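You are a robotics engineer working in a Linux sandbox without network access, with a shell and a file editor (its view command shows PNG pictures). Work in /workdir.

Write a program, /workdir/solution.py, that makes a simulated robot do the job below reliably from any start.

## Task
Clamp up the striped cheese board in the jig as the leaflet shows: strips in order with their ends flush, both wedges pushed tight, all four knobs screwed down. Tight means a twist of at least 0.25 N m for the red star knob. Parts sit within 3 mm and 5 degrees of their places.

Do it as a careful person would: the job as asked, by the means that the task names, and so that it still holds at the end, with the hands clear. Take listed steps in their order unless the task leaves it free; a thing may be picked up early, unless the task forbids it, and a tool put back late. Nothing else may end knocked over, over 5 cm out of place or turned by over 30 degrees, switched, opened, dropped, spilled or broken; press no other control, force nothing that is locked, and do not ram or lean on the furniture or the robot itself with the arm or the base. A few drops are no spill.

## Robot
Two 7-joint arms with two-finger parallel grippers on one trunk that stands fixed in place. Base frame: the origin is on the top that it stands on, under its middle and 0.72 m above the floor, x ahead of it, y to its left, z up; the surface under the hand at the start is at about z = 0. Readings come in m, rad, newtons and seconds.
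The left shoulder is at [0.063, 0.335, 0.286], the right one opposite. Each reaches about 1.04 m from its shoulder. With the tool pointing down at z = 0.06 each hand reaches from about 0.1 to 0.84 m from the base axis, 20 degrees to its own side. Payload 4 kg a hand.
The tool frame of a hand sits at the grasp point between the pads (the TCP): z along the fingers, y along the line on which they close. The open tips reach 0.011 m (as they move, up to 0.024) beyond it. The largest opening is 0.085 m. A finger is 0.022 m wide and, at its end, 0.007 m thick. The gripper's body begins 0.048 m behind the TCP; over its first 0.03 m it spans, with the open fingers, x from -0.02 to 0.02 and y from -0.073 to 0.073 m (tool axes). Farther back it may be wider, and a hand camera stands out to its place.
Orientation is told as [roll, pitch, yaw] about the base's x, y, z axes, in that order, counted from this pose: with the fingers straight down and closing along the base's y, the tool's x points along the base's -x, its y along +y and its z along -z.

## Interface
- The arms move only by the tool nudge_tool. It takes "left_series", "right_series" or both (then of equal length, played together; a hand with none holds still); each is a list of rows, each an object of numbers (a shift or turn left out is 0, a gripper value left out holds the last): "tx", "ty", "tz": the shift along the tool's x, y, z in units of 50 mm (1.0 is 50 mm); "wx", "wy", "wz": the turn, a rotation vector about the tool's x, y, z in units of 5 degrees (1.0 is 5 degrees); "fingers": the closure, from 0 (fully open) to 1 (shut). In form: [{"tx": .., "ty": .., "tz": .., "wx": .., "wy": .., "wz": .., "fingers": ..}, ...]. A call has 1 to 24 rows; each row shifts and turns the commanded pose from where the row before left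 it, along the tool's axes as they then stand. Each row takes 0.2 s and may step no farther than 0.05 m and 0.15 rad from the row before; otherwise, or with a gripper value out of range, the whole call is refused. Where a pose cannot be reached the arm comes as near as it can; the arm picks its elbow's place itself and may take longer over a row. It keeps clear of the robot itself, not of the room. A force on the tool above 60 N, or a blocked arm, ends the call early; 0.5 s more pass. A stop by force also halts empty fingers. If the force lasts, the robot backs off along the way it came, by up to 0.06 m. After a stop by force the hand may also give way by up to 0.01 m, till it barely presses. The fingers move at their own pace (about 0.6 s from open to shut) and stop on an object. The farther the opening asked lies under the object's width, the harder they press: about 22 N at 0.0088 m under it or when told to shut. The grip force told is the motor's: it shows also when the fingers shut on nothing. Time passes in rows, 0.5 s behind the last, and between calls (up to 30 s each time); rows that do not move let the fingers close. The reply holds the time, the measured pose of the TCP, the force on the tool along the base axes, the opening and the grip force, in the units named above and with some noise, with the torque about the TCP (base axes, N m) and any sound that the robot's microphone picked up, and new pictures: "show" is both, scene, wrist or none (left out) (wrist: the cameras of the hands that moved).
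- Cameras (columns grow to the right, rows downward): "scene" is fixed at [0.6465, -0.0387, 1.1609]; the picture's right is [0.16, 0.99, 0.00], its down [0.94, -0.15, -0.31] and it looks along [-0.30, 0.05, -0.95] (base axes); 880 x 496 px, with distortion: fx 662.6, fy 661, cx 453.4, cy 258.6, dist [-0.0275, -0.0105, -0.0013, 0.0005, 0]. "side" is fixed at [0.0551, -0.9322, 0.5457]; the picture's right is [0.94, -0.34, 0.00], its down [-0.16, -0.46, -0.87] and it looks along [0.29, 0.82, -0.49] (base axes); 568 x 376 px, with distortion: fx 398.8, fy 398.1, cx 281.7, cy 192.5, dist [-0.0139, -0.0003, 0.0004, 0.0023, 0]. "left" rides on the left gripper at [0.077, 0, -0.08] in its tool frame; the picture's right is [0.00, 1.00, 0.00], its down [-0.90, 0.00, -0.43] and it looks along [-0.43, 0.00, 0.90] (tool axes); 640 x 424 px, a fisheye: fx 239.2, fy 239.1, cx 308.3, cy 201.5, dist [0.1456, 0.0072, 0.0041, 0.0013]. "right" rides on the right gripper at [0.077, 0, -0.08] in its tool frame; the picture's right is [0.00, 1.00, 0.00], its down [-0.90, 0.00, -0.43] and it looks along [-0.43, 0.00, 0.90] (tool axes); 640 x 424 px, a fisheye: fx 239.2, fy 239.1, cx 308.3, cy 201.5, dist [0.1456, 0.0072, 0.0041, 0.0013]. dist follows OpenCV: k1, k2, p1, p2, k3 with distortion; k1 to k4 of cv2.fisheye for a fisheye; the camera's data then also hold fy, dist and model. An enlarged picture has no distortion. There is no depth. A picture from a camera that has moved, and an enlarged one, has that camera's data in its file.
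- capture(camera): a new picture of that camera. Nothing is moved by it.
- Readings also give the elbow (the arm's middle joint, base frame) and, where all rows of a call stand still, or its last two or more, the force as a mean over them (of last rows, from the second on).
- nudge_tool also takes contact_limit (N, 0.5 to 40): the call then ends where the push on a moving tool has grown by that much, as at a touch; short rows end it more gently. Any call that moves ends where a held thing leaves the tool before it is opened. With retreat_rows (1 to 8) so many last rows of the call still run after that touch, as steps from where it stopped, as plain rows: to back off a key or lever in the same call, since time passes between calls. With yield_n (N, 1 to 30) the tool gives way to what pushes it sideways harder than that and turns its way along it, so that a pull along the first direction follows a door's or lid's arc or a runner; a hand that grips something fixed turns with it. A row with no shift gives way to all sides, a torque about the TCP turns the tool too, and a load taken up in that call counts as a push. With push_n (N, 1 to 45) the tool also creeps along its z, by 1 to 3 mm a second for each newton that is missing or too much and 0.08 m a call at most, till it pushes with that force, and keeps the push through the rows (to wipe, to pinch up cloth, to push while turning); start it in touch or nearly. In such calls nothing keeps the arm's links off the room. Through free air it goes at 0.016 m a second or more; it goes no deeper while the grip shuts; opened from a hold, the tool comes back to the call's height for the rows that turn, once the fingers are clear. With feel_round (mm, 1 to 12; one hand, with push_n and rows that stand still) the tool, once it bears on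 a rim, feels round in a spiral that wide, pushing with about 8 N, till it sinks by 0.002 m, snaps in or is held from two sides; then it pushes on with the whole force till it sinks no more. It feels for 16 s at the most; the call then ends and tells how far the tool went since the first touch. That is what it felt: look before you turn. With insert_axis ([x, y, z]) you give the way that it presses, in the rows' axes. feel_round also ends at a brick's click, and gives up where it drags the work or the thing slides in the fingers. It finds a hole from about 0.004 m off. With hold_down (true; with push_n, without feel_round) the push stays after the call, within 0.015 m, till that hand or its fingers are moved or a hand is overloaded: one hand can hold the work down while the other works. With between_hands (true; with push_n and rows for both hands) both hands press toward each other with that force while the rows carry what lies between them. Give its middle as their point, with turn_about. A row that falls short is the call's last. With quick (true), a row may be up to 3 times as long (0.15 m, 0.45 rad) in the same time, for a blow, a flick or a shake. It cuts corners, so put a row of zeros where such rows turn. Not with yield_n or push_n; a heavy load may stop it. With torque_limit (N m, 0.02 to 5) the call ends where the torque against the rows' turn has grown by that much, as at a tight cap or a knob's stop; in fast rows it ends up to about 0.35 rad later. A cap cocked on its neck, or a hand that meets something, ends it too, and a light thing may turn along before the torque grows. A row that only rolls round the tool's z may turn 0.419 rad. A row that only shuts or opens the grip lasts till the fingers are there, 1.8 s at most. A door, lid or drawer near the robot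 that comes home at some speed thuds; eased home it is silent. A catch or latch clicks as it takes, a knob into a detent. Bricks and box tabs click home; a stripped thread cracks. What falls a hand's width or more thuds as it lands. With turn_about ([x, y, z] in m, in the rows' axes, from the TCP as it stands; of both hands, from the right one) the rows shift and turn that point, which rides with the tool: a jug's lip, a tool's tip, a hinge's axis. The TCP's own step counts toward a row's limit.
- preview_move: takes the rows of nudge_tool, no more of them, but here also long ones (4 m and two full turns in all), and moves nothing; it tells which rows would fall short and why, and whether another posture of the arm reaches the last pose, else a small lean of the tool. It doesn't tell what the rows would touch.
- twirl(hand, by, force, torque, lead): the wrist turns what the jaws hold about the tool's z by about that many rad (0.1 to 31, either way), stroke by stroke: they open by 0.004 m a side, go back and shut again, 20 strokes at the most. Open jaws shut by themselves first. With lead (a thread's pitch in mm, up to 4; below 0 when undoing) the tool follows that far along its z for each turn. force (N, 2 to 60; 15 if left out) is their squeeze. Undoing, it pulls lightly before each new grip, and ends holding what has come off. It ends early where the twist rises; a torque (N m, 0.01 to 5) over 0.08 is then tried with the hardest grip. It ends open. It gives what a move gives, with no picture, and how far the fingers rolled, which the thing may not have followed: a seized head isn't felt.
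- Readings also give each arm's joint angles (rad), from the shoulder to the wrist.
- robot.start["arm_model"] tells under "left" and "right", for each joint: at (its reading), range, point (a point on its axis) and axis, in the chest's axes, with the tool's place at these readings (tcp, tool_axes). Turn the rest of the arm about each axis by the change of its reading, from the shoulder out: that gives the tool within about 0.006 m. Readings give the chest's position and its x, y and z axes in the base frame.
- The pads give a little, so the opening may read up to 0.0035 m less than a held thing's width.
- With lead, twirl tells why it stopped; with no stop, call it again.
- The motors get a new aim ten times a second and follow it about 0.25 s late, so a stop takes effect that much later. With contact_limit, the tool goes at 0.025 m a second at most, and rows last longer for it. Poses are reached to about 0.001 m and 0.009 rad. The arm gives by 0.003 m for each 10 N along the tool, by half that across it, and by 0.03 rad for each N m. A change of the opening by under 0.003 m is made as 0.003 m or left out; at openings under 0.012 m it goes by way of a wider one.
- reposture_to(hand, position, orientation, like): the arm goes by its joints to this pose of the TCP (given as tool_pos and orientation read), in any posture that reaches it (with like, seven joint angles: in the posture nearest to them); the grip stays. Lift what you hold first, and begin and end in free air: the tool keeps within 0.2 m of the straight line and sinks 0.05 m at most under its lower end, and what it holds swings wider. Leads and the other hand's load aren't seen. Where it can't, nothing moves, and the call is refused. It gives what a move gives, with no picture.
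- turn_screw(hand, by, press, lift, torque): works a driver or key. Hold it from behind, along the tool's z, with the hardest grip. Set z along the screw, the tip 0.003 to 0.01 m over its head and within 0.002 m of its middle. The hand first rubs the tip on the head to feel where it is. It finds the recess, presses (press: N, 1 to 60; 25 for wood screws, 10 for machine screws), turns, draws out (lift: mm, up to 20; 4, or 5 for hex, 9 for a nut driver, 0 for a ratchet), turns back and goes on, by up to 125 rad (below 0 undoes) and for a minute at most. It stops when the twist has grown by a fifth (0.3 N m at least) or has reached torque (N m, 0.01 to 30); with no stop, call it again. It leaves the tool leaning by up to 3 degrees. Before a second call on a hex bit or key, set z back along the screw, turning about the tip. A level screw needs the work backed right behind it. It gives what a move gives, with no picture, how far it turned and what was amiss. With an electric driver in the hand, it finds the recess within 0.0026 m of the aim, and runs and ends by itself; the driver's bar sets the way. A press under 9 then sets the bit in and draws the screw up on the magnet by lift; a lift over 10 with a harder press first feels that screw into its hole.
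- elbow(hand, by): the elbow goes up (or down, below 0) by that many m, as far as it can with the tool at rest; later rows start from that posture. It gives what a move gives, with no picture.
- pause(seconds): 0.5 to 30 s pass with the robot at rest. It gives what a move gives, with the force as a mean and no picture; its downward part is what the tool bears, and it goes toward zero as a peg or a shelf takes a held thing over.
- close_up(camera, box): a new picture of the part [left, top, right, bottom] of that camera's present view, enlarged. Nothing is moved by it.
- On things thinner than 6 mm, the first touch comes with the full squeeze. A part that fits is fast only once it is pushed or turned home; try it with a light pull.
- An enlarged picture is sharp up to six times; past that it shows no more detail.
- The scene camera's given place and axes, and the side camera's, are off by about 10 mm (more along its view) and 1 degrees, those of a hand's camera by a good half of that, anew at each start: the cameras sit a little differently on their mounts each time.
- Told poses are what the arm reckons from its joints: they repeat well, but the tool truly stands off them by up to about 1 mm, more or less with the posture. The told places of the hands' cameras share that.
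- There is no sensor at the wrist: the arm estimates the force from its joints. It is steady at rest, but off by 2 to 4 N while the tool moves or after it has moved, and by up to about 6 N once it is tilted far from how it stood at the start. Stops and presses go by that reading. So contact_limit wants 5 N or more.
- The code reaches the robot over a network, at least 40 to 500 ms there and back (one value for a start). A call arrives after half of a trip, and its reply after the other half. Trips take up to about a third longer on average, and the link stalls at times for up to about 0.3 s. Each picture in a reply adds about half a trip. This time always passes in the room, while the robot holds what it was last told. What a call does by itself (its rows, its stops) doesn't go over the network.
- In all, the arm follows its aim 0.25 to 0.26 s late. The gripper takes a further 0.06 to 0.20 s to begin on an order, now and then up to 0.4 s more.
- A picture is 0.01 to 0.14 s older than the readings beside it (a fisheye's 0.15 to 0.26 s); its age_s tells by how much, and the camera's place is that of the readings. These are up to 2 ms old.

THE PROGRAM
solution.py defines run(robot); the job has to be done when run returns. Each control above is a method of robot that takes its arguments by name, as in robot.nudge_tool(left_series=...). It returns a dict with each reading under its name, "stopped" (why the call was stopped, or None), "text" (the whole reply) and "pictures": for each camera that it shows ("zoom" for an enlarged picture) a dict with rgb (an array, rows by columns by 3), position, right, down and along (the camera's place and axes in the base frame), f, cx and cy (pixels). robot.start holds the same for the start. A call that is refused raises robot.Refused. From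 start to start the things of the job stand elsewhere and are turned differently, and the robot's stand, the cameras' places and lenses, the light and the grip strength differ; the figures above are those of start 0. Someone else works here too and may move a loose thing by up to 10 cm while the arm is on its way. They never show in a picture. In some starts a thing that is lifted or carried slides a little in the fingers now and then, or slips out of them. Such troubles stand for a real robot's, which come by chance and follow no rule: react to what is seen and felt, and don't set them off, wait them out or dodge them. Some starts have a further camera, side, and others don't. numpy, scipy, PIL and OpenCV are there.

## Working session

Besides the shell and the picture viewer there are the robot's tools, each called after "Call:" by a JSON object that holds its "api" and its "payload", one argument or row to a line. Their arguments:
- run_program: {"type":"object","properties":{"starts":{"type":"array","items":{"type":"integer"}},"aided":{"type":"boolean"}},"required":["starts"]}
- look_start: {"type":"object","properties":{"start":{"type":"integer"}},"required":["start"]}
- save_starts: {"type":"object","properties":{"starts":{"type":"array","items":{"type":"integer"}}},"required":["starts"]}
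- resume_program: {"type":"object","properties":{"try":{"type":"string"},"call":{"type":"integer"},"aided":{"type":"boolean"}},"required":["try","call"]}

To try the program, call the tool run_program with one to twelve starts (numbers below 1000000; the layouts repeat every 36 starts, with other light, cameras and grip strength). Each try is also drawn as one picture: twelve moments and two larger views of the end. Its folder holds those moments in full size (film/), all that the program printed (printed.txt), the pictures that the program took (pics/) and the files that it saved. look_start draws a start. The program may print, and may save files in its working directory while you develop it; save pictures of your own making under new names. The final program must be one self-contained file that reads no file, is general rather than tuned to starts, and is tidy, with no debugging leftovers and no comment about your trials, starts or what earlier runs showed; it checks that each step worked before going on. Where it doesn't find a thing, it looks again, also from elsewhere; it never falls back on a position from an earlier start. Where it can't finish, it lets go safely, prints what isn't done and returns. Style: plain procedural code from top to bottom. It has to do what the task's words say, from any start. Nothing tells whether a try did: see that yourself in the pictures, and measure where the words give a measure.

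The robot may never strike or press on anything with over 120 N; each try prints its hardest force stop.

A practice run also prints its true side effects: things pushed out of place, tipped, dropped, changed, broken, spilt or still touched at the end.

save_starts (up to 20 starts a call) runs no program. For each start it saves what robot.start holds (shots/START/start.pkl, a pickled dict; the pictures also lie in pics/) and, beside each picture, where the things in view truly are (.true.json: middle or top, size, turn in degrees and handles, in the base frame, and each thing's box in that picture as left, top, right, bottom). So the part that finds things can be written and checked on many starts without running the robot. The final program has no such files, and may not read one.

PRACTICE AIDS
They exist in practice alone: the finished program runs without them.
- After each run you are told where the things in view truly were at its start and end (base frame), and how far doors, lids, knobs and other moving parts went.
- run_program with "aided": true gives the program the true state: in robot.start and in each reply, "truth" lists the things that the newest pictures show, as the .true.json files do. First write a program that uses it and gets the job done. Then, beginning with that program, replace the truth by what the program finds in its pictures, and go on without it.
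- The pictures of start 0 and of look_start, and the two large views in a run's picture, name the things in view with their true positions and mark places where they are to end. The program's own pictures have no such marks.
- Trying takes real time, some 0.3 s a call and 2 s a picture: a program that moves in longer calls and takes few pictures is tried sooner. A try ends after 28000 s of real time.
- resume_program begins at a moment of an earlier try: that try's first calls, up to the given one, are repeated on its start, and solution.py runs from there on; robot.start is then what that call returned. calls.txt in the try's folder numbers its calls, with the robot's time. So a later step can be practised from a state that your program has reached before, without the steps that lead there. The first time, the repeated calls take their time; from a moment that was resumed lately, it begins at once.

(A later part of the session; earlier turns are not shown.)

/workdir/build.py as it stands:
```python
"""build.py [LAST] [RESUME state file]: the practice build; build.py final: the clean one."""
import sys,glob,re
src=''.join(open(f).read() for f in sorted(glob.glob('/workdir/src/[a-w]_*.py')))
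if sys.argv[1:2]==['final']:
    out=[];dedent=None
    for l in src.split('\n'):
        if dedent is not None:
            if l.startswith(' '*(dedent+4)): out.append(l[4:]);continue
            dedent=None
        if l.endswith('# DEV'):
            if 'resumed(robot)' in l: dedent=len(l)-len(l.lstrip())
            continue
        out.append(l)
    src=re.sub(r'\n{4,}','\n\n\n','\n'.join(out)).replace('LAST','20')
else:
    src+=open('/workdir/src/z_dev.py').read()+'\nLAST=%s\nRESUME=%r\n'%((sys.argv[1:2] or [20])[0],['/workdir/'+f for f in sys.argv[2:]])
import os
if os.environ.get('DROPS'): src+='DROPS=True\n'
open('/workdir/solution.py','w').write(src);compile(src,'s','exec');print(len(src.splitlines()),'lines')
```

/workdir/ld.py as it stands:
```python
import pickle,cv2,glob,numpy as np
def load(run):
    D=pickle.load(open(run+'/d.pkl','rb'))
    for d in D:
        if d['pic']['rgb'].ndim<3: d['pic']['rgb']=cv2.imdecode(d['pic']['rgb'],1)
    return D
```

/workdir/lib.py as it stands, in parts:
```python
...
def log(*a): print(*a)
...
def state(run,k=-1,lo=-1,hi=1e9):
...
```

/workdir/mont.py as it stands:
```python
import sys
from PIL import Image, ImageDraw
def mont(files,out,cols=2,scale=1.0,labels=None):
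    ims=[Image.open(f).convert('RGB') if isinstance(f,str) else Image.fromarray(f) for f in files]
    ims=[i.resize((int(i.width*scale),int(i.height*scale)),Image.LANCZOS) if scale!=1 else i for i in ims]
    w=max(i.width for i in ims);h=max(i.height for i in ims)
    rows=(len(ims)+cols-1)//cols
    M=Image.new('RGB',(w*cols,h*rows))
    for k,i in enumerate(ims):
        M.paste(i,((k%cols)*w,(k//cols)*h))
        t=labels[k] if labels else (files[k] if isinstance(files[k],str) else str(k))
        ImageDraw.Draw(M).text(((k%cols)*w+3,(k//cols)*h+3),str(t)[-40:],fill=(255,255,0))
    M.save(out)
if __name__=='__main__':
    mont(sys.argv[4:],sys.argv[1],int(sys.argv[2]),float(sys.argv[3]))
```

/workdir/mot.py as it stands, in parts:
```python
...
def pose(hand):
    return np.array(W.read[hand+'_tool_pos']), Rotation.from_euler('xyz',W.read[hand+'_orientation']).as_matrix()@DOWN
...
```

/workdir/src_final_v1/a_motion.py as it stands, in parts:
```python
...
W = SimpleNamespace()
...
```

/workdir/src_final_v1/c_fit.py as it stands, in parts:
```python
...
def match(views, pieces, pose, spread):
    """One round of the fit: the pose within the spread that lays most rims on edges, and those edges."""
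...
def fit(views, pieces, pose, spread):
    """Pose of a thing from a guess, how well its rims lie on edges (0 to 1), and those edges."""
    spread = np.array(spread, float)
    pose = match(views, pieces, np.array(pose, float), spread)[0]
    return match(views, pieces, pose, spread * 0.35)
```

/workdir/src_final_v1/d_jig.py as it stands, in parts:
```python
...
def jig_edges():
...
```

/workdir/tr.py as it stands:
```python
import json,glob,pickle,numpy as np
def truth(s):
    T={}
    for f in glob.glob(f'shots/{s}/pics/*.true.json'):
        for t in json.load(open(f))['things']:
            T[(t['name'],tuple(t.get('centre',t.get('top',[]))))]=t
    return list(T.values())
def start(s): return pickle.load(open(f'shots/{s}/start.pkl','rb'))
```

View /workdir/v/a.png

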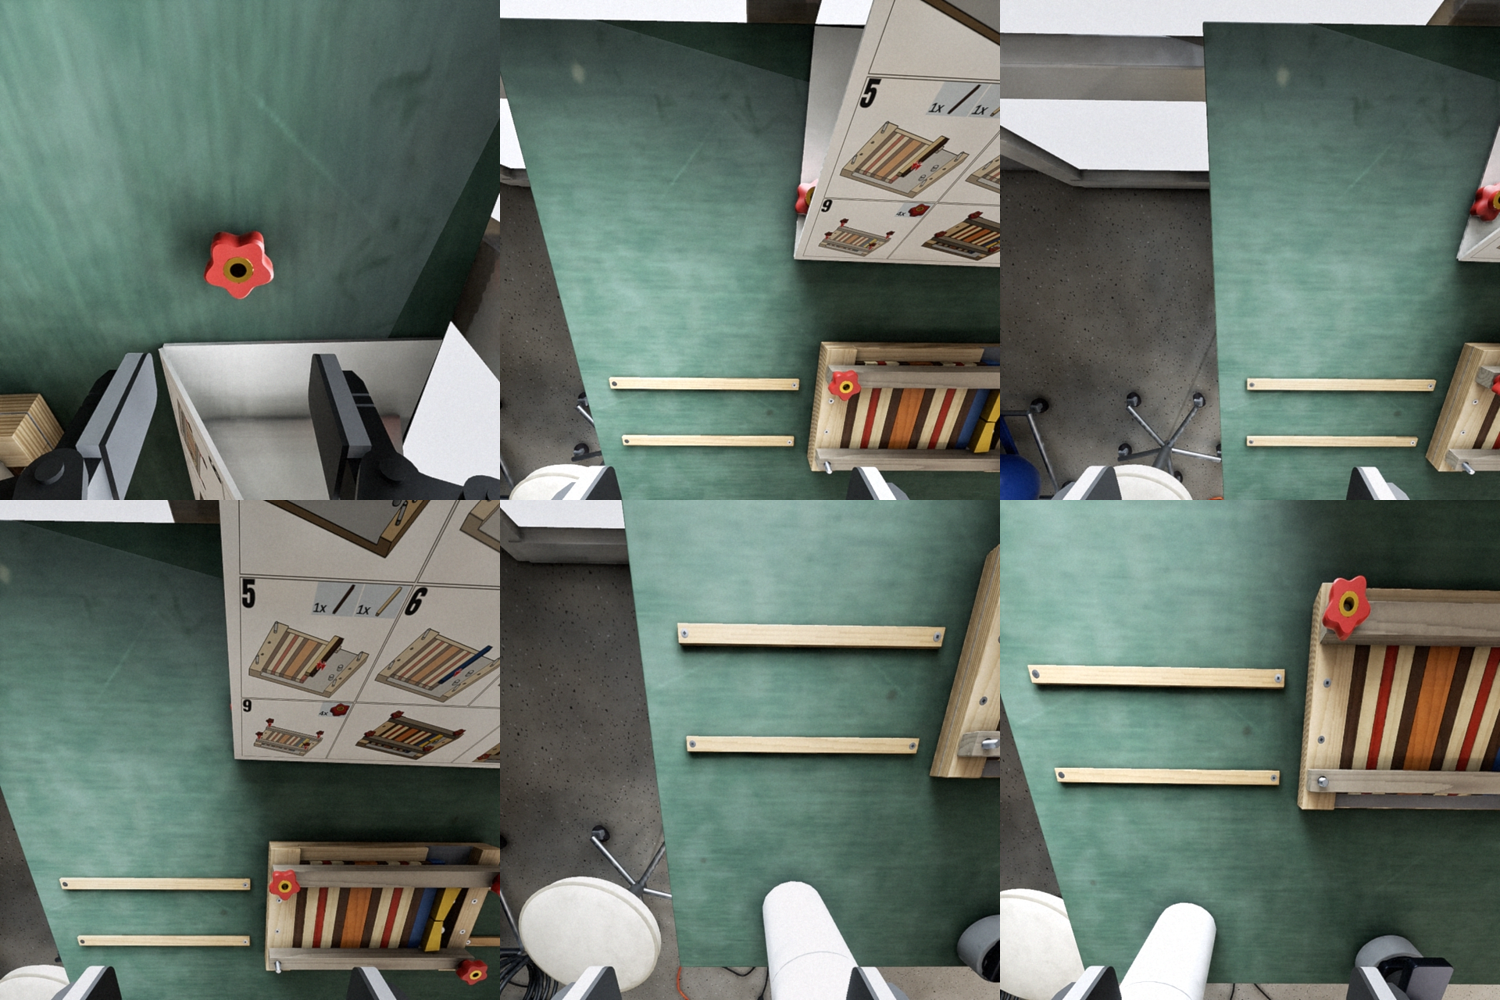

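```bash
cd /workdir && for s in 85 87 88 90 92; do echo "== $s"; grep close_up runs/045_start$s/calls.txt | awk 'BEGIN{p=0;n=0}{d=$1-p;p=$1; if(d<=2||(d==5&&n>5)){n++}else{ if(n>5)printf "[SURVEY] "; n=0; printf "%s ",$1}}END{print ""}'; done; python build.py 10
```

```text
== 85
6 [SURVEY] 73 88 91 98 113 116 123 138 143 150 165 170 177 192 197 204 219 224 231 246 249 256 271 274 282 297 302 309 324 327 334 346 354 362 365 372 381 388 400 403 415 [SURVEY] 457 470 478 492 495 500 511 [SURVEY] 548 553 560 568 573 580 586 605 612 645 648 651 655 659 663 676 683 715 718 721 725 729 733 746 753 785 788 791 795 799 803 816 831 838 870 873 876 879 883 887 903 906 910 926 929 932 948 952 956 972 975 979 
== 87
6 [SURVEY] 73 88 91 102 [SURVEY] 143 158 161 168 183 188 195 210 213 220 235 240 247 262 267 274 289 292 299 314 319 326 342 347 355 366 376 [SURVEY] 415 423 426 433 445 453 456 467 [SURVEY] 508 520 525 532 547 562 569 580 583 588 596 601 606 612 619 [SURVEY] 660 666 669 676 708 711 714 718 722 726 739 746 778 781 784 788 792 796 809 816 848 851 854 858 862 866 879 892 [SURVEY] 949 [SURVEY] 995 [SURVEY] 1035 1053 [SURVEY] 1104 [SURVEY] 1145 1177 1180 1183 1187 1191 1195 1211 1215 1219 1235 1239 1243 1259 1263 1267 1283 1287 1291 
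== 88
6 [SURVEY] 73 88 91 98 113 118 125 140 143 150 165 170 177 192 195 202 217 222 229 244 249 256 271 274 281 296 301 308 323 326 334 345 357 365 368 375 387 393 400 414 422 436 439 444 451 456 461 468 476 495 502 534 537 540 544 548 552 565 572 604 607 610 614 617 620 633 640 672 675 678 682 686 690 703 710 742 745 748 751 754 757 773 777 780 796 800 803 819 822 826 842 845 849 
== 90
6 [SURVEY] 73 88 91 98 113 118 125 140 145 152 167 170 177 192 196 204 219 224 231 246 250 258 273 278 285 300 303 306 313 328 331 338 350 358 363 375 [SURVEY] 416 428 431 438 448 455 465 472 [SURVEY] 513 523 531 534 537 540 547 554 559 567 575 592 599 632 635 638 642 646 650 663 670 702 705 708 712 716 720 733 740 772 775 778 782 786 790 803 810 843 846 849 853 857 861 877 881 885 889 905 908 912 928 932 936 952 956 960 
== 92
6 [SURVEY] 73 88 93 104 [SURVEY] 145 160 165 172 187 190 197 212 215 223 238 241 248 263 266 273 288 293 300 315 318 325 340 345 353 364 379 382 389 401 409 414 421 433 436 443 454 461 472 484 487 492 499 507 512 520 528 533 540 572 575 578 582 586 590 603 610 642 645 648 652 656 660 673 680 712 715 718 722 726 730 743 757 764 796 799 802 806 810 814 830 834 838 854 858 862 878 882 886 902 906 910 
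2229 lines
```

Call:
{"api": "run_program", "payload": {
  "starts": [89,94]
}}

```text
start 89: the program ran to its end; ended at 2479 s after 1432 calls; force stops 0; side effects: none; picture: runs/046_start89/film.png
truly, at the start (base frame, m): walnut strip middle [0.33, 0.354, 0.016], turned -91.0 degrees; maple strip middle [0.144, -0.104, 0.01], turned 87.0 degrees; padauk strip middle [0.248, 0.309, 0.014], turned -80.0 degrees; maple strip middle [0.171, -0.401, 0.01], turned 86.0 degrees; walnut strip middle [0.406, 0.491, 0.007], turned 96.0 degrees; cherry strip middle [0.332, -0.219, 0.016], turned -93.0 degrees; walnut strip middle [0.333, 0.213, 0.016], turned -85.0 degrees; maple strip middle [0.564, 0.332, 0.01], turned -177.0 degrees; padauk strip middle [0.272, -0.356, 0.015], turned 84.0 degrees; maple strip middle [0.314, 0.257, 0.016], turned -88.0 degrees; walnut strip middle [0.347, -0.282, 0.016], turned -84.0 degrees; pressure bar middle [0.303, -0.484, 0.012], turned -123.0 degrees; yellow wedge middle [0.465, -0.352, 0.016], turned 6.0 degrees; clamping caul middle [0.499, 0.025, 0.012], turned -91.0 degrees; yellow wedge middle [0.469, -0.229, 0.016], turned -158.0 degrees; clamping caul middle [0.549, -0.374, 0.012], turned -79.0 degrees
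truly, at the end (base frame, m): walnut strip middle [0.346, 0.023, 0.028], turned -90.0 degrees; maple strip middle [0.345, 0.008, 0.028], turned 90.0 degrees; padauk strip middle [0.348, 0.096, 0.028], turned -90.0 degrees; maple strip middle [0.171, -0.401, 0.01], turned 86.0 degrees; walnut strip middle [0.406, 0.491, 0.007], turned 96.0 degrees; cherry strip middle [0.347, 0.045, 0.028], turned -90.0 degrees; walnut strip middle [0.348, 0.125, 0.028], turned -90.0 degrees; maple strip middle [0.348, 0.082, 0.028], turned 90.0 degrees; padauk strip middle [0.343, -0.006, 0.028], turned 90.0 degrees; maple strip middle [0.348, 0.11, 0.028], turned -90.0 degrees; walnut strip middle [0.347, 0.067, 0.028], turned -90.0 degrees; pressure bar middle [0.303, -0.484, 0.012], turned -123.0 degrees; yellow wedge middle [0.465, -0.352, 0.016], turned 6.0 degrees; clamping caul middle [0.499, 0.025, 0.012], turned -91.0 degrees; yellow wedge middle [0.469, -0.229, 0.016], turned -158.0 degrees; clamping caul middle [0.549, -0.374, 0.012], turned -79.0 degrees
Stopped: the next step does not succeed
Not done: padauk strip 9, maple strip 10, walnut strip 11, pressure bar, wedge 1, wedge 2, caul 1, caul 2, knob 1, knob 2, knob 3, knob 4, tightening the wedges
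time 2479 real 3309 19 surveys

start 94: the program ran to its end; ended at 611 s after 372 calls; force stops 0; side effects: none; picture: runs/046_start94/film.png
truly, at the start (base frame, m): walnut strip middle [0.506, 0.481, 0.01], turned 90.0 degrees; maple strip middle [0.282, -0.282, 0.016], turned 90.0 degrees; padauk strip middle [0.336, 0.31, 0.016], turned -89.0 degrees; maple strip middle [0.259, -0.156, 0.014], turned 76.0 degrees; walnut strip middle [0.417, 0.427, 0.014], turned -102.0 degrees; cherry strip middle [0.346, -0.232, 0.016], turned -85.0 degrees; walnut strip middle [0.242, 0.202, 0.014], turned -91.0 degrees; maple strip middle [0.304, 0.369, 0.016], turned -98.0 degrees; padauk strip middle [0.323, -0.347, 0.016], turned -88.0 degrees; maple strip middle [0.345, 0.267, 0.016], turned -91.0 degrees; walnut strip middle [0.252, -0.517, 0.01], turned -84.0 degrees; pressure bar middle [0.317, -0.411, 0.015], turned -92.0 degrees; yellow wedge middle [0.463, -0.306, 0.016], turned -56.0 degrees; clamping caul middle [0.476, 0.016, 0.012], turned -90.0 degrees; yellow wedge middle [0.632, -0.257, 0.016], turned -128.0 degrees; clamping caul middle [0.571, -0.378, 0.012], turned -177.0 degrees
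truly, at the end (base frame, m): walnut strip middle [0.348, 0.125, 0.028], turned 90.0 degrees; maple strip middle [0.348, 0.008, 0.028], turned -90.0 degrees; padauk strip middle [0.348, 0.096, 0.028], turned -90.0 degrees; maple strip middle [0.348, -0.02, 0.028], turned -90.0 degrees; walnut strip middle [0.348, 0.067, 0.028], turned -90.0 degrees; cherry strip middle [0.348, 0.045, 0.028], turned -90.0 degrees; walnut strip middle [0.242, 0.202, 0.014], turned -91.0 degrees; maple strip middle [0.348, 0.082, 0.028], turned -90.0 degrees; padauk strip middle [0.348, -0.006, 0.028], turned -90.0 degrees; maple strip middle [0.348, 0.11, 0.028], turned -90.0 degrees; walnut strip middle [0.348, 0.023, 0.028], turned 90.0 degrees; pressure bar middle [0.317, -0.411, 0.015], turned -92.0 degrees; yellow wedge middle [0.463, -0.306, 0.016], turned -56.0 degrees; clamping caul middle [0.476, 0.016, 0.012], turned -90.0 degrees; yellow wedge middle [0.632, -0.257, 0.016], turned -128.0 degrees; clamping caul middle [0.571, -0.378, 0.012], turned -177.0 degrees
Not done: walnut strip 11, pressure bar, wedge 1, wedge 2, caul 1, caul 2, knob 1, knob 2, knob 3, knob 4, tightening the wedges
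time 611 real 814 2 surveys
```

```bash
cd /workdir && cp final_v1.py solution.py; grep -h "pushed\|seen \|breaks\|NOT HOME\|CHECKP\| cal " runs/046_start89/log.txt | cut -c1-150 | head -90; grep -h "pushed" runs/046_start89/log.txt | tail -40 | awk '{printf "%.1f/%s/%s ", $4-$6+4,$8,$10}'
```

```text
26 44s cal left [346.5  21.2   2.3] [ 2.548 -5.382  1.183 -2.885  5.427 -1.719] [0.68 0.63 0.65 0.67 0.68 0.59 0.57 0.68] 0.37826948857483167 [0.995 0
34 56s cal left [346.6  21.3   1.4] [ 3.022 -5.835  1.032 -4.039  4.1   -1.676] [0.68 0.63 0.65 0.67 0.68 0.59 0.58 0.69 0.69 0.73 0.66 0.65 0.58 0.49
53 86s cal right [347.5  17.3   5.7] [  1.2   1.8   1.4  -0.8   3.2 -12.4] [0.67 0.69 0.67 0.7  0.68 0.61] 0.4830049643908977 [0.966 1.004 1.03 ]
61 98s cal right [347.2  17.5   2. ] [-0.4 -0.4  0.8 -7.3  6.2 -7.2] [0.68 0.69 0.67 0.7  0.68 0.6  0.69 0.74 0.74 0.72 0.54 0.55] 0.6365952984375864 
63 109s == CHECKPOINT 0 real 162 [-0.08 -0.08]
85 155s pushed 21.1 of 22.0 [-0.1, -0.2, -0.6] True
88 158s seen walnut [ -0.1 104.9  26.9   0.1   0.    1.9] 0.95 True
88 158s breaks 0.05
88 158s == CHECKPOINT 1 real 211 [-0.88 -0.08]
110 190s pushed 21.3 of 22.0 [-3.5, -2.1, -0.7] True
113 192s seen maple [-0.  90.1 27.2 -0.7  0.2  1. ] 1.26 True
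113 192s breaks 0.02
113 192s == CHECKPOINT 2 real 252 [-0.9  -0.08]
137 232s pushed 25.7 of 22.0 [0.1, -2.5, -1.2] True
140 235s seen padauk [ 2.9 80.2 29.   1.4 -0.2  0. ] 1.27 True
140 235s breaks 0.07
145 241s pushed 3.9 of 0.0 [-1.0, -6.0, 0.8] False
148 243s seen padauk [ 2.4 80.4 28.9  1.3  0.   0.2] 1.32 True
148 243s breaks 0.08
153 250s pushed 7.9 of 0.2 [0.4, 0.2, -1.3] False
156 252s seen padauk [ 1.7 79.8 27.3  1.5 -0.  -0.1] 1.20 True
156 252s breaks 0.06
156 252s NOT HOME padauk
156 252s == CHECKPOINT 2 real 325 [-0.07 -1.02]
199 338s pushed 3.1 of 4.0 [-0.7, -1.1, -0.1] True
202 341s seen padauk [-0.1 76.  26.1 -0.6 -0.1  0.2] 1.31 True
202 341s breaks 0.07
202 341s == CHECKPOINT 3 real 450 [ 0.07 -0.03]
224 375s pushed 21.2 of 22.0 [-0.3, -2.8, 0.0] True
227 377s seen maple [-0.1 61.4 27.1 -0.6  0.2  0.6] 1.27 True
227 377s breaks 0.02
227 377s == CHECKPOINT 4 real 503 [-0.77 -0.03]
251 415s pushed 25.6 of 22.0 [-0.5, -1.7, 0.2] True
254 418s seen walnut [ 1.7 50.9 28.7  3.3 -0.1  0.3] 1.20 True
254 418s breaks 0.06
259 424s pushed 3.8 of 0.5 [-0.5, -1.8, -1.6] True
262 427s seen walnut [ 2.  51.1 28.7  3.1 -0.1  0.3] 1.20 True
262 427s breaks 0.06
267 433s pushed 4.1 of 0.3 [-0.9, -6.3, 1.9] False
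270 436s seen walnut [ 1.1 50.9 27.6  2.6 -0.   0.1] 1.06 True
270 436s breaks 0.06
270 436s NOT HOME walnut
270 436s == CHECKPOINT 4 real 582 [-0.04 -0.7 ]
313 537s pushed 2.5 of 3.4 [-0.6, -1.0, -0.2] True
316 539s seen walnut [-0.3 47.1 26.2 -0.5 -0.2  0.6] 1.20 True
316 539s breaks 0.05
316 539s == CHECKPOINT 5 real 733 [ 0.07 -0.07]
340 576s pushed 26.0 of 22.0 [-0.8, -6.1, 1.0] False
343 578s seen cherry [ 2.  29.1 29.2  3.9 -0.2 -0. ] 1.23 True
343 578s breaks 0.05
348 584s pushed 4.3 of 0.3 [0.0, -6.4, 1.4] False
351 587s seen cherry [ 2.5 29.  29.   2.3 -0.2  0.1] 1.24 True
351 587s breaks 0.05
356 593s pushed 4.5 of 0.3 [-0.4, -7.0, 1.8] False
359 596s seen cherry [ 2.5 29.  29.1  2.2 -0.3  0.2] 1.21 True
359 596s breaks 0.05
359 596s NOT HOME cherry
359 596s == CHECKPOINT 5 real 804 [-0.01 -0.88]
402 686s pushed 3.1 of 3.9 [-0.7, -2.6, -0.4] True
405 688s seen cherry [-0.4 24.7 26.5  0.4 -0.2  0.3] 1.22 True
405 688s breaks 0.05
405 688s == CHECKPOINT 6 real 929 [ 0.05 -0.04]
427 720s pushed 21.4 of 22.0 [-1.8, -3.6, 1.4] True
430 723s seen walnut [-0.3  3.6 26.6  1.6 -0.1  1.9] 1.06 True
430 723s breaks 0.05
430 723s == CHECKPOINT 7 real 972 [-1.09 -0.04]
452 755s pushed 21.5 of 22.0 [-3.0, -1.2, -0.8] True
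455 757s seen maple [ -0.1 -12.   26.9  -0.    0.1   1.1] 1.26 True
455 757s breaks 0.01
455 757s == CHECKPOINT 8 real 1014 [-1.   -0.04]
479 796s pushed 25.7 of 22.0 [-0.1, -2.5, 0.6] True
482 798s seen padauk [  0.1 -23.9  28.6   0.9  -0.    0.1] 1.34 True
482 798s breaks 0.05
487 804s pushed 6.1 of 2.1 [-0.1, -5.7, 1.7] False
490 807s seen padauk [ -0.1 -23.5  28.6   2.   -0.    0.1] 1.33 True
490 807s breaks 0.05
495 815s pushed 5.4 of 1.8 [-0.1, -2.8, 0.3] True
498 817s seen padauk [  0.  -23.5  28.6   2.1  -0.1   0.3] 1.32 True
498 817s breaks 0.05
498 817s NOT HOME padauk
498 817s == CHECKPOINT 8 real 1088 [-0.01 -0.74]
541 903s pushed 7.5 of 4.5 [-0.4, -1.9, -0.1] True
544 905s seen padauk [  0.2 -25.3  28.5   0.8   0.1   2. ] 1.33 True
544 905s breaks 0.06
549 912s pushed 6.4 of 3.5 [0.3, -1.4, -0.3] True
552 914s seen padauk [  0.1 -25.2  28.6   0.9   0.1   1.9] 1.33 True
552 914s breaks 0.05
557 921s pushed 6.3 of 3.5 [-0.4, -1.8, 0.2] True
560 924s seen padauk [  0.1 -25.2  28.5   1.6   0.    2. ] 1.33 True
560 924s breaks 0.06
6.9/-1.7,/True 7.0/-2.6,/True 6.7/-2.0,/True 6.9/-2.4,/True 7.0/-1.2,/True 6.8/-2.2,/True 6.9/-2.8,/True 7.6/-6.0,/False 6.9/-1.7,/True 6.8/-1.9,/True 6.8/-1.5,/True 6.9/-2.3,/True 6.8/-2.0,/True 6.8/-2.1,/True 6.9/-1.6,/True 6.9/-1.8,/True 7.0/-2.4,/True 6.7/-2.1,/True 6.8/-2.1,/True 6.8/-2.0,/True 6.7/-1.2,/True 6.8/-1.9,/True 7.0/-1.4,/True 6.9/-2.3,/True 7.0/-1.3,/True 7.7/-6.3,/False 6.9/-1.2,/True 6.9/-1.2,/True 7.2/-1.5,/True 7.7/-4.8,/False 7.0/-2.1,/True 6.9/-2.2,/True 7.4/-6.3,/False 7.4/-6.6,/False 7.6/-6.8,/False 7.4/-6.9,/False 6.8/-3.0,/True 6.9/-1.6,/True 7.6/-6.4,/False 6.8/-2.7,/True 
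```

```bash
cd /workdir && cat lib.py; grep -h " cal " runs/046_start89/log.txt; grep -h "jig in view" runs/046_start89/log.txt | head -32 | cut -c1-110; echo; grep -h " cal " runs/04[0-6]_*/log.txt | awk '{print $4}' | head -0; python - <<'EOF'
import glob,re
import numpy as np
rows=[]
for f in sorted(glob.glob('runs/0[234]*/log.txt')):
    c={}
    for l in open(f):
        m=re.match(r'\d+ \d+s cal (\w+) \[(.*?)\] \[(.*?)\] \[(.*?)\] ([\d.]+)',l)
        if m: c[m.group(1)]=(np.array(m.group(2).split(),float),float(m.group(5)))
    if len(c)==2: rows.append((np.abs(c['left'][0]-c['right'][0])[:2].max(),f[5:-8],(c['left'][0]-c['right'][0]).round(1),round(c['left'][1],2),round(c['right'][1],2)))
rows.sort(key=lambda r:-r[0]);print(len(rows))
for r in rows[:14]: print(*r)
print(np.percentile([r[0] for r in rows],[50,90]),np.percentile([r[3:] for r in rows],[50,90,99]))
EOF
```

```text
import glob,re,pickle,os,time,sys
import numpy as np
np.set_printoptions(precision=3,suppress=True,linewidth=200)
for f in sorted(glob.glob('/workdir/src/[a-w]_*.py')): exec(compile(open(f).read(),f,'exec'))
from ld import load
from mont import mont
from tr import truth
def log(*a): print(*a)
def mk(D):
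    V=[]
    for d in D:
        v=make_view(d['hand'],d['pic'],d['pose'],d.get('width',0.085));v.tag=d['tag'];v.pose=d['pose'];v.d=d;V.append(v)
    return V
def views_of(run,cal=True):
    D=load(run);W.mount={h:np.zeros(6) for h in OTHER}
    if cal and os.path.exists(run+'/mount.pkl'): W.mount=pickle.load(open(run+'/mount.pkl','rb'))
    return mk(D)
def layout(run): return int(run.split('start')[-1])%36
RUNS=sorted(glob.glob('runs/011_start*'),key=layout)
def draw(view,pieces,pose,img=None,col=(255,0,255),k=1):
    img=cv2.resize(view.rgb,None,fx=k,fy=k,interpolation=cv2.INTER_CUBIC) if img is None else img
    ends=placed(pose,pieces[:,:2]);sight=camera(view)[0]-ends.mean(1)
    ok=np.sum(pieces[:,2]@frame(pose).T*sight,1)>0
    for a,b in (project(view,ends)[ok]+0.5)*k-0.5:
        if np.abs([a,b]).max()<1e4: cv2.line(img,tuple(np.int32(a*16)),tuple(np.int32(b*16)),col,1,cv2.LINE_AA,4)
    return img
def tparts(s):
    out=[]
    for t in truth(s):
        k=t['name'].split()[0] if 'strip' in t['name'] else t['name'].split()[1]
        a=np.radians(t['yaw'])+(PI/2 if t['size'][1]>t['size'][0] else 0);L,w=sorted(t['size'][:2])[::-1];h=t['size'][2]
        if t['tilt']>60: w,h=h,w
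        out.append(SimpleNamespace(kind=k,pose=np.r_[t['centre'],a,0,0],size=np.array([L,w,h]),tilt=t['tilt'],on_side=t['tilt']>60,score=1))
    return out
PAL=np.array([(0,90,50),(110,110,140),(255,255,200),(200,160,200),(130,75,40),(255,0,0),(255,150,150),(255,0,255),(255,150,40),(255,255,0),(60,110,255)])
def setup(run):
    V=views_of(run);W.white=pickle.load(open(run+'/white.pkl','rb'));W.jig=pickle.load(open(run+'/jig.pkl','rb'))
    for h in OTHER: W.white.setdefault(h,W.white['left']);W.jig.setdefault(h,W.jig['left'])
    W.foreign=np.zeros((0,3));W.laid=[];W.failed=[];W.surveys=0;W.held={h:None for h in OTHER}
    W.leaflet=fit([v for v in V if v.tag=='sv' and v.place[0]>0.4],edges(rectangle(0,0.297,-0.21,0.21),0,None,[0,2,3]),chain(W.jig["left"],np.r_[0.196,0,0,0,-np.radians(70),0]),[0.008,0.008,1e-4,0.03,0.02,1e-4])[0]
    W.furniture=furniture_points()
    return V
def compare(P,T):
    out=[];T=list(T)
    for p in P:
        if p.kind=='knob': out.append('k%.2f'%p.score+('TILT%.1f'%p.tilt if p.tilt else ''));continue
        c=[q for q in T if q.kind==p.kind and np.linalg.norm(q.pose[:2]-p.pose[:2])<0.015]
        if not c: out.append('FALSE %s %s %.2f'%(p.kind,p.pose[:4],p.score));continue
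        q=c[0];T=[x for x in T if x is not q];e=p.pose-q.pose;e[3]=wrap(e[3],PI)
        if np.abs(e[:3]).max()>0.003 or abs(e[3])>0.04 or bool(p.tilt)!=(q.tilt>60): out.append('%s %s side%d/%d %.2f'%(p.kind,(e*1000).round().astype(int).tolist(),bool(p.tilt),q.tilt,p.score))
    return out,'MISS',[(q.kind,q.pose[:2]) for q in T]
def state(run,k=-1,lo=-1,hi=1e9):
    f=sorted(glob.glob(run+'/state_*.pkl'),key=lambda f:int(f.split('_')[-1][:-4]))[k]
    vars(W).update(pickle.load(open(f,'rb')))
    vars(W).setdefault('foreign',np.zeros((0,3)));vars(W).setdefault('misses',0)
    for p in W.parts+W.laid:
        if not hasattr(p,'tilt'): p.tilt=PI/2*p.on_side
    D=[d for d in pickle.load(open(run+'/d.pkl','rb')) if lo<int(d['tag'].split()[0])<=hi]
    for d in D: d['pic']['rgb']=cv2.imdecode(d['pic']['rgb'],1)
    return mk(D)
def own_view(view):
    own=SimpleNamespace(**vars(view));pose=view.pose
    own.place,own.axes,own.known=(view.place-pose[:3])@frame(pose),frame(pose).T@view.axes,(None,None);return own
26 44s cal left [346.5  21.2   2.3] [ 2.548 -5.382  1.183 -2.885  5.427 -1.719] [0.68 0.63 0.65 0.67 0.68 0.59 0.57 0.68] 0.37826948857483167 [0.995 0.993 1.011]
34 56s cal left [346.6  21.3   1.4] [ 3.022 -5.835  1.032 -4.039  4.1   -1.676] [0.68 0.63 0.65 0.67 0.68 0.59 0.58 0.69 0.69 0.73 0.66 0.65 0.58 0.49] 0.41480461589903483 [0.995 0.993 1.011]
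53 86s cal right [347.5  17.3   5.7] [  1.2   1.8   1.4  -0.8   3.2 -12.4] [0.67 0.69 0.67 0.7  0.68 0.61] 0.4830049643908977 [0.966 1.004 1.03 ]
61 98s cal right [347.2  17.5   2. ] [-0.4 -0.4  0.8 -7.3  6.2 -7.2] [0.68 0.69 0.67 0.7  0.68 0.6  0.69 0.74 0.74 0.72 0.54 0.55] 0.6365952984375864 [0.965 1.004 1.03 ]
73 138s jig in view [ 0.041  0.05  -0.1    0.143 -0.152  0.147] 0.71
88 158s jig in view [ 0.047  0.192 -0.291 -0.419  0.057  0.093] 0.62
88 158s jig in view [ 0.047  0.192 -0.291 -0.419  0.057  0.093] 0.62
98 171s jig in view [ 0.116  0.1   -0.442  0.038 -0.085  0.12 ] 0.68
113 192s jig in view [ 0.077  0.123 -0.18  -0.479 -0.016  0.27 ] 0.60
113 192s jig in view [ 0.077  0.123 -0.18  -0.479 -0.016  0.27 ] 0.60
125 214s jig in view [ 0.038 -2.733 -0.592  1.699 -0.031  0.054] 0.24
140 235s jig in view [ 2.124 -0.631  0.214  2.026 -0.027 -0.045] 0.21
140 235s jig in view [ 2.124 -0.631  0.214  2.026 -0.027 -0.045] 0.21
148 243s jig in view [ 1.728  0.028  0.349  1.835 -0.033 -0.049] 0.21
148 243s jig in view [ 1.728  0.028  0.349  1.835 -0.033 -0.049] 0.21
156 252s jig in view [ 1.911 -0.273  0.34   2.939 -0.027 -0.025] 0.22
156 252s jig in view [ 1.911 -0.273  0.34   2.939 -0.027 -0.025] 0.22
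202 341s jig in view [-0.118 -0.412 -0.315  1.166 -0.016  0.524] 0.64
202 341s jig in view [-0.118 -0.412 -0.315  1.166 -0.016  0.524] 0.64
212 355s jig in view [ 0.133  0.147  0.076  0.517 -0.073 -0.009] 0.63
227 377s jig in view [ 0.097  0.906 -0.341 -0.133 -0.024  0.209] 0.66
227 377s jig in view [ 0.097  0.906 -0.341 -0.133 -0.024  0.209] 0.66
239 397s jig in view [-0.706  0.346  0.955  2.653  0.147 -0.146] 0.33
254 418s jig in view [ 1.335 -0.808 -0.055  2.838 -0.059 -0.019] 0.22
254 418s jig in view [ 1.335 -0.808 -0.055  2.838 -0.059 -0.019] 0.22
262 427s jig in view [ 1.4   -0.379 -0.044  2.709 -0.081 -0.123] 0.21
262 427s jig in view [ 1.4   -0.379 -0.044  2.709 -0.081 -0.123] 0.21
270 436s jig in view [ 1.309 -0.732 -0.013  2.869 -0.043  0.06 ] 0.22
270 436s jig in view [ 1.309 -0.732 -0.013  2.869 -0.043  0.06 ] 0.22
316 539s jig in view [ 0.067 -0.302 -0.345  0.994  0.005  0.405] 0.64
316 539s jig in view [ 0.067 -0.302 -0.345  0.994  0.005  0.405] 0.64
328 558s jig in view [ 2.608 -0.398 -0.282  2.754  0.228 -0.053] 0.32
343 578s jig in view [ 1.596  0.382  0.279  2.628 -0.042  0.019] 0.29
343 578s jig in view [ 1.596  0.382  0.279  2.628 -0.042  0.019] 0.29
351 587s jig in view [ 1.907  0.407  0.213  1.388 -0.045 -0.023] 0.27
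351 587s jig in view [ 1.907  0.407  0.213  1.388 -0.045 -0.023] 0.27

72
3.8000000000000114 043_start82 [-3.8  1.9 -0.8] 0.6 0.32
3.8000000000000007 046_start89 [-0.6  3.8 -0.6] 0.41 0.64
3.6000000000000085 033_start46 [ 1.7 -3.6  0.1] 0.31 0.32
3.5 033_start42 [-0.4 -3.5  0.1] 0.39 0.29
3.5 039_start65 [0.4 3.5 4.6] 0.35 0.29
3.5 046_start94 [-3.5 -0.1 -1.2] 0.43 0.41
3.400000000000002 043_start72 [-0.7 -3.4  0.3] 0.47 0.32
3.1999999999999993 039_start63 [-1.9  3.2  3.3] 0.32 0.29
3.1999999999999886 040_start114 [ 3.2 -1.   5.2] 0.46 0.39
3.1000000000000014 039_start61 [0.5 3.1 2.7] 0.23 0.25
3.1000000000000014 039_start71 [-0.6  3.1  1.9] 0.28 0.34
3.0 042_start142 [ 3.  -1.   1.7] 0.27 0.19
2.900000000000034 038_start56 [2.9 0.8 2.1] 0.29 0.26
2.8999999999999773 038_start48 [2.9 0.9 1.4] 0.25 0.14
[2.1 3.2] [0.3    0.424  0.5828]
```

```bash
cd /workdir && cat > t41.py <<'EOF'
from lib import *
V=state('runs/046_start89',-1,0,570)
print(W.mount['right']*1000,W.jig['right']*1000)
for v in V:
    if v.hand=='right' and (int(v.tag.split()[0])<63 or v.tag.split()[1] in('lay_strip','look_in_hand')):
        p,q,_=fit([v],jig_edges(),W.jig['right'],[0.005,0.005,0.0004,0.006,0.0005,0.0005])
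        p2,q2,_=fit([v],jig_edges(),W.jig['right'],[0.005,0.005,0.005,0.006,0.01,0.01])
        print(v.tag,v.pose[:4],((p-W.jig['right'])*1000).round(1)[:4],'%.2f'%q,((p2-W.jig['right'])*1000).round(1),'%.2f'%q2,np.round(v.d['q'],1))
EOF
python t41.py
```

```text
[-0.353 -0.425  0.808 -7.251  6.232 -7.188] [347.246  17.468   0.      2.031   0.      0.   ]
39 view_from_above [ 0.223 -0.199  0.315 -3.142] [ 0.2  0.2 -0.6  1.2] 0.65 [  0.2  -0.5  -1.    1.8  12.3 -13.3] 0.73 [-0.3 -0.3 -0.7  2.  -0.2  1.4 -0.3]
41 view_from_above [ 0.504 -0.199  0.314 -3.143] [ 1.5  1.3 -0.5  1.2] 0.61 [ 1.5  1.   0.1  3.   3.8 -6.3] 0.63 [-0.2  0.5 -0.7  1.4  0.3  1.4 -0.6]
43 view_from_above [ 0.504 -0.449  0.315 -3.141] [ 0.5  0.7  0.  -1.9] 0.61 [ 0.4  0.6 -0.1 -1.   2.2 -1.9] 0.61 [-0.7  0.5 -0.7  1.4  0.3  1.4  0. ]
45 view_from_above [ 0.224 -0.448  0.315 -3.14 ] [0. 0. 0. 0.] 0.00 [0. 0. 0. 0. 0. 0.] 0.00 [-1.2 -0.3 -0.4  2.  -0.1  1.4  0.9]
47 view_from_above [ 0.32   0.082  0.244 -3.542] [ 0.1 -0.1  0.6 -0.9] 0.70 [ 0.  -0.   0.5 -1.9  9.4 -4.9] 0.72 [-1.5 -1.  -1.5  1.4 -1.   1.7 -0.6]
49 view_from_above [ 0.323 -0.083  0.245 -2.639] [-1.2  0.1 -1.7  2.6] 0.65 [ -1.2   0.4  -1.4   2.9   7.2 -12.9] 0.74 [-1.4 -0.7 -1.5  1.8 -0.7  1.4  0.6]
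51 view_from_above [ 0.339  0.084  0.245 -1.841] [ 0.9 -0.   1.  -0.9] 0.63 [ 0.9 -0.2  1.1 -1.2 -4.2 -9.7] 0.69 [-1.6 -0.8 -1.9  1.4 -0.8  1.5  1. ]
53 view_from_above [ 0.362 -0.052  0.245 -0.944] [ 0.   0.  -0.7  1.9] 0.66 [ 0.1  0.2 -0.6  1.5 -4.5 -9.5] 0.71 [-1.7 -0.5 -2.   1.7 -0.5  1.3  2. ]
55 view_from_above [0.347 0.057 0.114 0.007] [0.2 0.3 0.7 1.4] 0.72 [ 0.2  0.4  0.7  1.7 -0.6 -1.5] 0.72 [-1.8 -0.7 -2.4  1.6 -0.6  1.   2.8]
57 view_from_above [ 0.348 -0.023  0.114 -1.562] [-0.8 -0.7 -0.7  7.4] 0.62 [ -0.6   0.3  -0.8   2.4   5.2 -12.8] 0.75 [-1.7 -0.8 -2.   1.9 -0.8  1.1  1.6]
59 view_from_above [ 0.347 -0.023  0.114 -3.131] [-0.2 -0.2 -0.4  2.8] 0.67 [-0.4  0.  -0.4  1.4  7.3 -7.5] 0.76 [-1.6 -1.  -1.7  1.9 -1.   1.3  0.2]
61 view_from_above [ 0.347  0.057  0.114 -4.705] [-0.1 -0.5 -0.1 -3.4] 0.71 [ 0.1 -0.6 -0.2 -2.7  7.9  4.3] 0.75 [-1.5 -1.2 -1.5  1.6 -1.2  1.6 -1.5]
125 look_in_hand [ 0.342  0.075  0.095 -3.138] [3.5 5.3 0.5 5.3] 0.56 [ 3.2  4.5  2.2  5.7  3.3 -2.9] 0.62 [ 0.6  0.8 -0.7  1.6  0.6  0.9 -1.4]
140 lay_strip [ 0.347  0.074  0.133 -1.569] [3.9 4.3 2.1 5.3] 0.60 [ 3.7  4.3  2.5  5.4 -2.5  1.1] 0.64 [ 0.4  0.9 -1.   1.6  0.8  1.2 -0. ]
148 lay_strip [ 0.35   0.077  0.133 -1.569] [3.3 4.5 2.  5.9] 0.63 [ 3.   4.3  3.1  5.6 -8.2 -4.6] 0.70 [ 0.4  0.9 -1.   1.6  0.8  1.2 -0. ]
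156 lay_strip [ 0.35   0.075  0.132 -1.569] [3.8 4.5 1.9 5.5] 0.57 [ 3.2  4.3  3.3  5.1 -7.1 -4. ] 0.70 [ 0.4  0.9 -1.   1.6  0.8  1.2 -0. ]
239 look_in_hand [ 0.342  0.046  0.095 -3.138] [2.8 5.5 0.2 5.4] 0.48 [ 2.4  3.7  3.1  6.5  2.9 -6.3] 0.58 [ 0.7  0.7 -0.3  1.7  0.3  0.8 -1.2]
254 lay_strip [ 0.347  0.044  0.132 -1.566] [2.8 4.  1.7 7.3] 0.54 [ 2.4  3.7  2.6  6.1 -9.3 -7.6] 0.63 [ 0.5  0.7 -0.7  1.7  0.5  1.   0.2]
262 lay_strip [ 0.349  0.046  0.132 -1.566] [3.  4.  1.6 7. ] 0.53 [  2.5   3.7   2.6   5.4 -10.   -7. ] 0.63 [ 0.5  0.7 -0.7  1.6  0.5  1.   0.2]
270 lay_strip [ 0.349  0.047  0.132 -1.565] [3.3 4.5 1.2 6.8] 0.44 [ 2.5  4.1  3.   5.6 -6.8 -6.3] 0.61 [ 0.5  0.7 -0.7  1.6  0.5  1.   0.2]
328 look_in_hand [ 0.342  0.025  0.094 -3.141] [2.7 5.3 0.3 6. ] 0.43 [ 2.2  3.3  2.9  5.9  3.7 -5.9] 0.52 [ 0.6  0.6 -0.4  1.8  0.4  0.8 -1.2]
343 lay_strip [ 0.347  0.015  0.132 -1.569] [3.  4.7 1.5 9.7] 0.36 [  2.4   4.3   2.8   6.8 -11.4  -8.9] 0.52 [ 0.3  0.7 -0.9  1.7  0.6  1.   0.1]
351 lay_strip [ 0.349  0.017  0.132 -1.569] [3.1 4.4 1.7 8.4] 0.41 [  2.7   4.1   2.5   6.4 -11.2  -9. ] 0.52 [ 0.3  0.7 -0.9  1.7  0.6  1.   0.1]
359 lay_strip [ 0.349  0.016  0.132 -1.569] [3.2 4.4 1.6 8.1] 0.40 [  2.7   4.1   2.6   6.2 -11.3  -8.9] 0.52 [ 0.3  0.7 -0.9  1.7  0.6  1.   0.1]
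467 look_in_hand [ 0.361 -0.026  0.097 -3.143] [2.3 1.9 0.7 8.6] 0.47 [ 2.3  3.   2.4  7.1  3.2 -1.3] 0.64 [ 0.5  0.7 -0.4  1.8  0.2  0.9 -0.9]
482 lay_strip [ 0.347 -0.028  0.132 -1.567] [2.3 2.8 1.7 6.3] 0.55 [ 2.2  3.3  1.8  5.8 -5.4 -5.6] 0.58 [ 0.3  0.6 -0.8  1.8  0.5  0.9  0.3]
490 lay_strip [ 0.347 -0.028  0.132 -1.568] [2.3 2.6 1.7 6.3] 0.54 [ 2.2  3.2  1.9  5.8 -4.1 -5.4] 0.58 [ 0.3  0.6 -0.8  1.8  0.5  0.9  0.3]
498 lay_strip [ 0.348 -0.027  0.132 -1.568] [2.2 2.8 1.7 6. ] 0.55 [ 2.1  3.3  1.8  5.8 -4.4 -5.1] 0.57 [ 0.3  0.6 -0.7  1.8  0.5  0.9  0.3]
544 lay_strip [ 0.347 -0.028  0.132 -4.707] [0.9 2.2 1.9 5.8] 0.65 [1.1 2.4 2.5 5.5 5.9 5. ] 0.70 [ 0.8  0.5  0.1  1.9 -0.   0.8 -2.3]
552 lay_strip [ 0.348 -0.028  0.133 -4.707] [1.2 2.2 2.  5.7] 0.65 [1.4 2.3 2.5 5.4 7.  4.4] 0.70 [ 0.9  0.5  0.1  1.9 -0.1  0.8 -2.3]
560 lay_strip [ 0.347 -0.028  0.133 -4.707] [1.  2.4 1.8 6.2] 0.66 [1.2 2.5 2.5 5.7 6.9 5.3] 0.71 [ 0.9  0.5  0.1  1.9 -0.1  0.8 -2.3]
```

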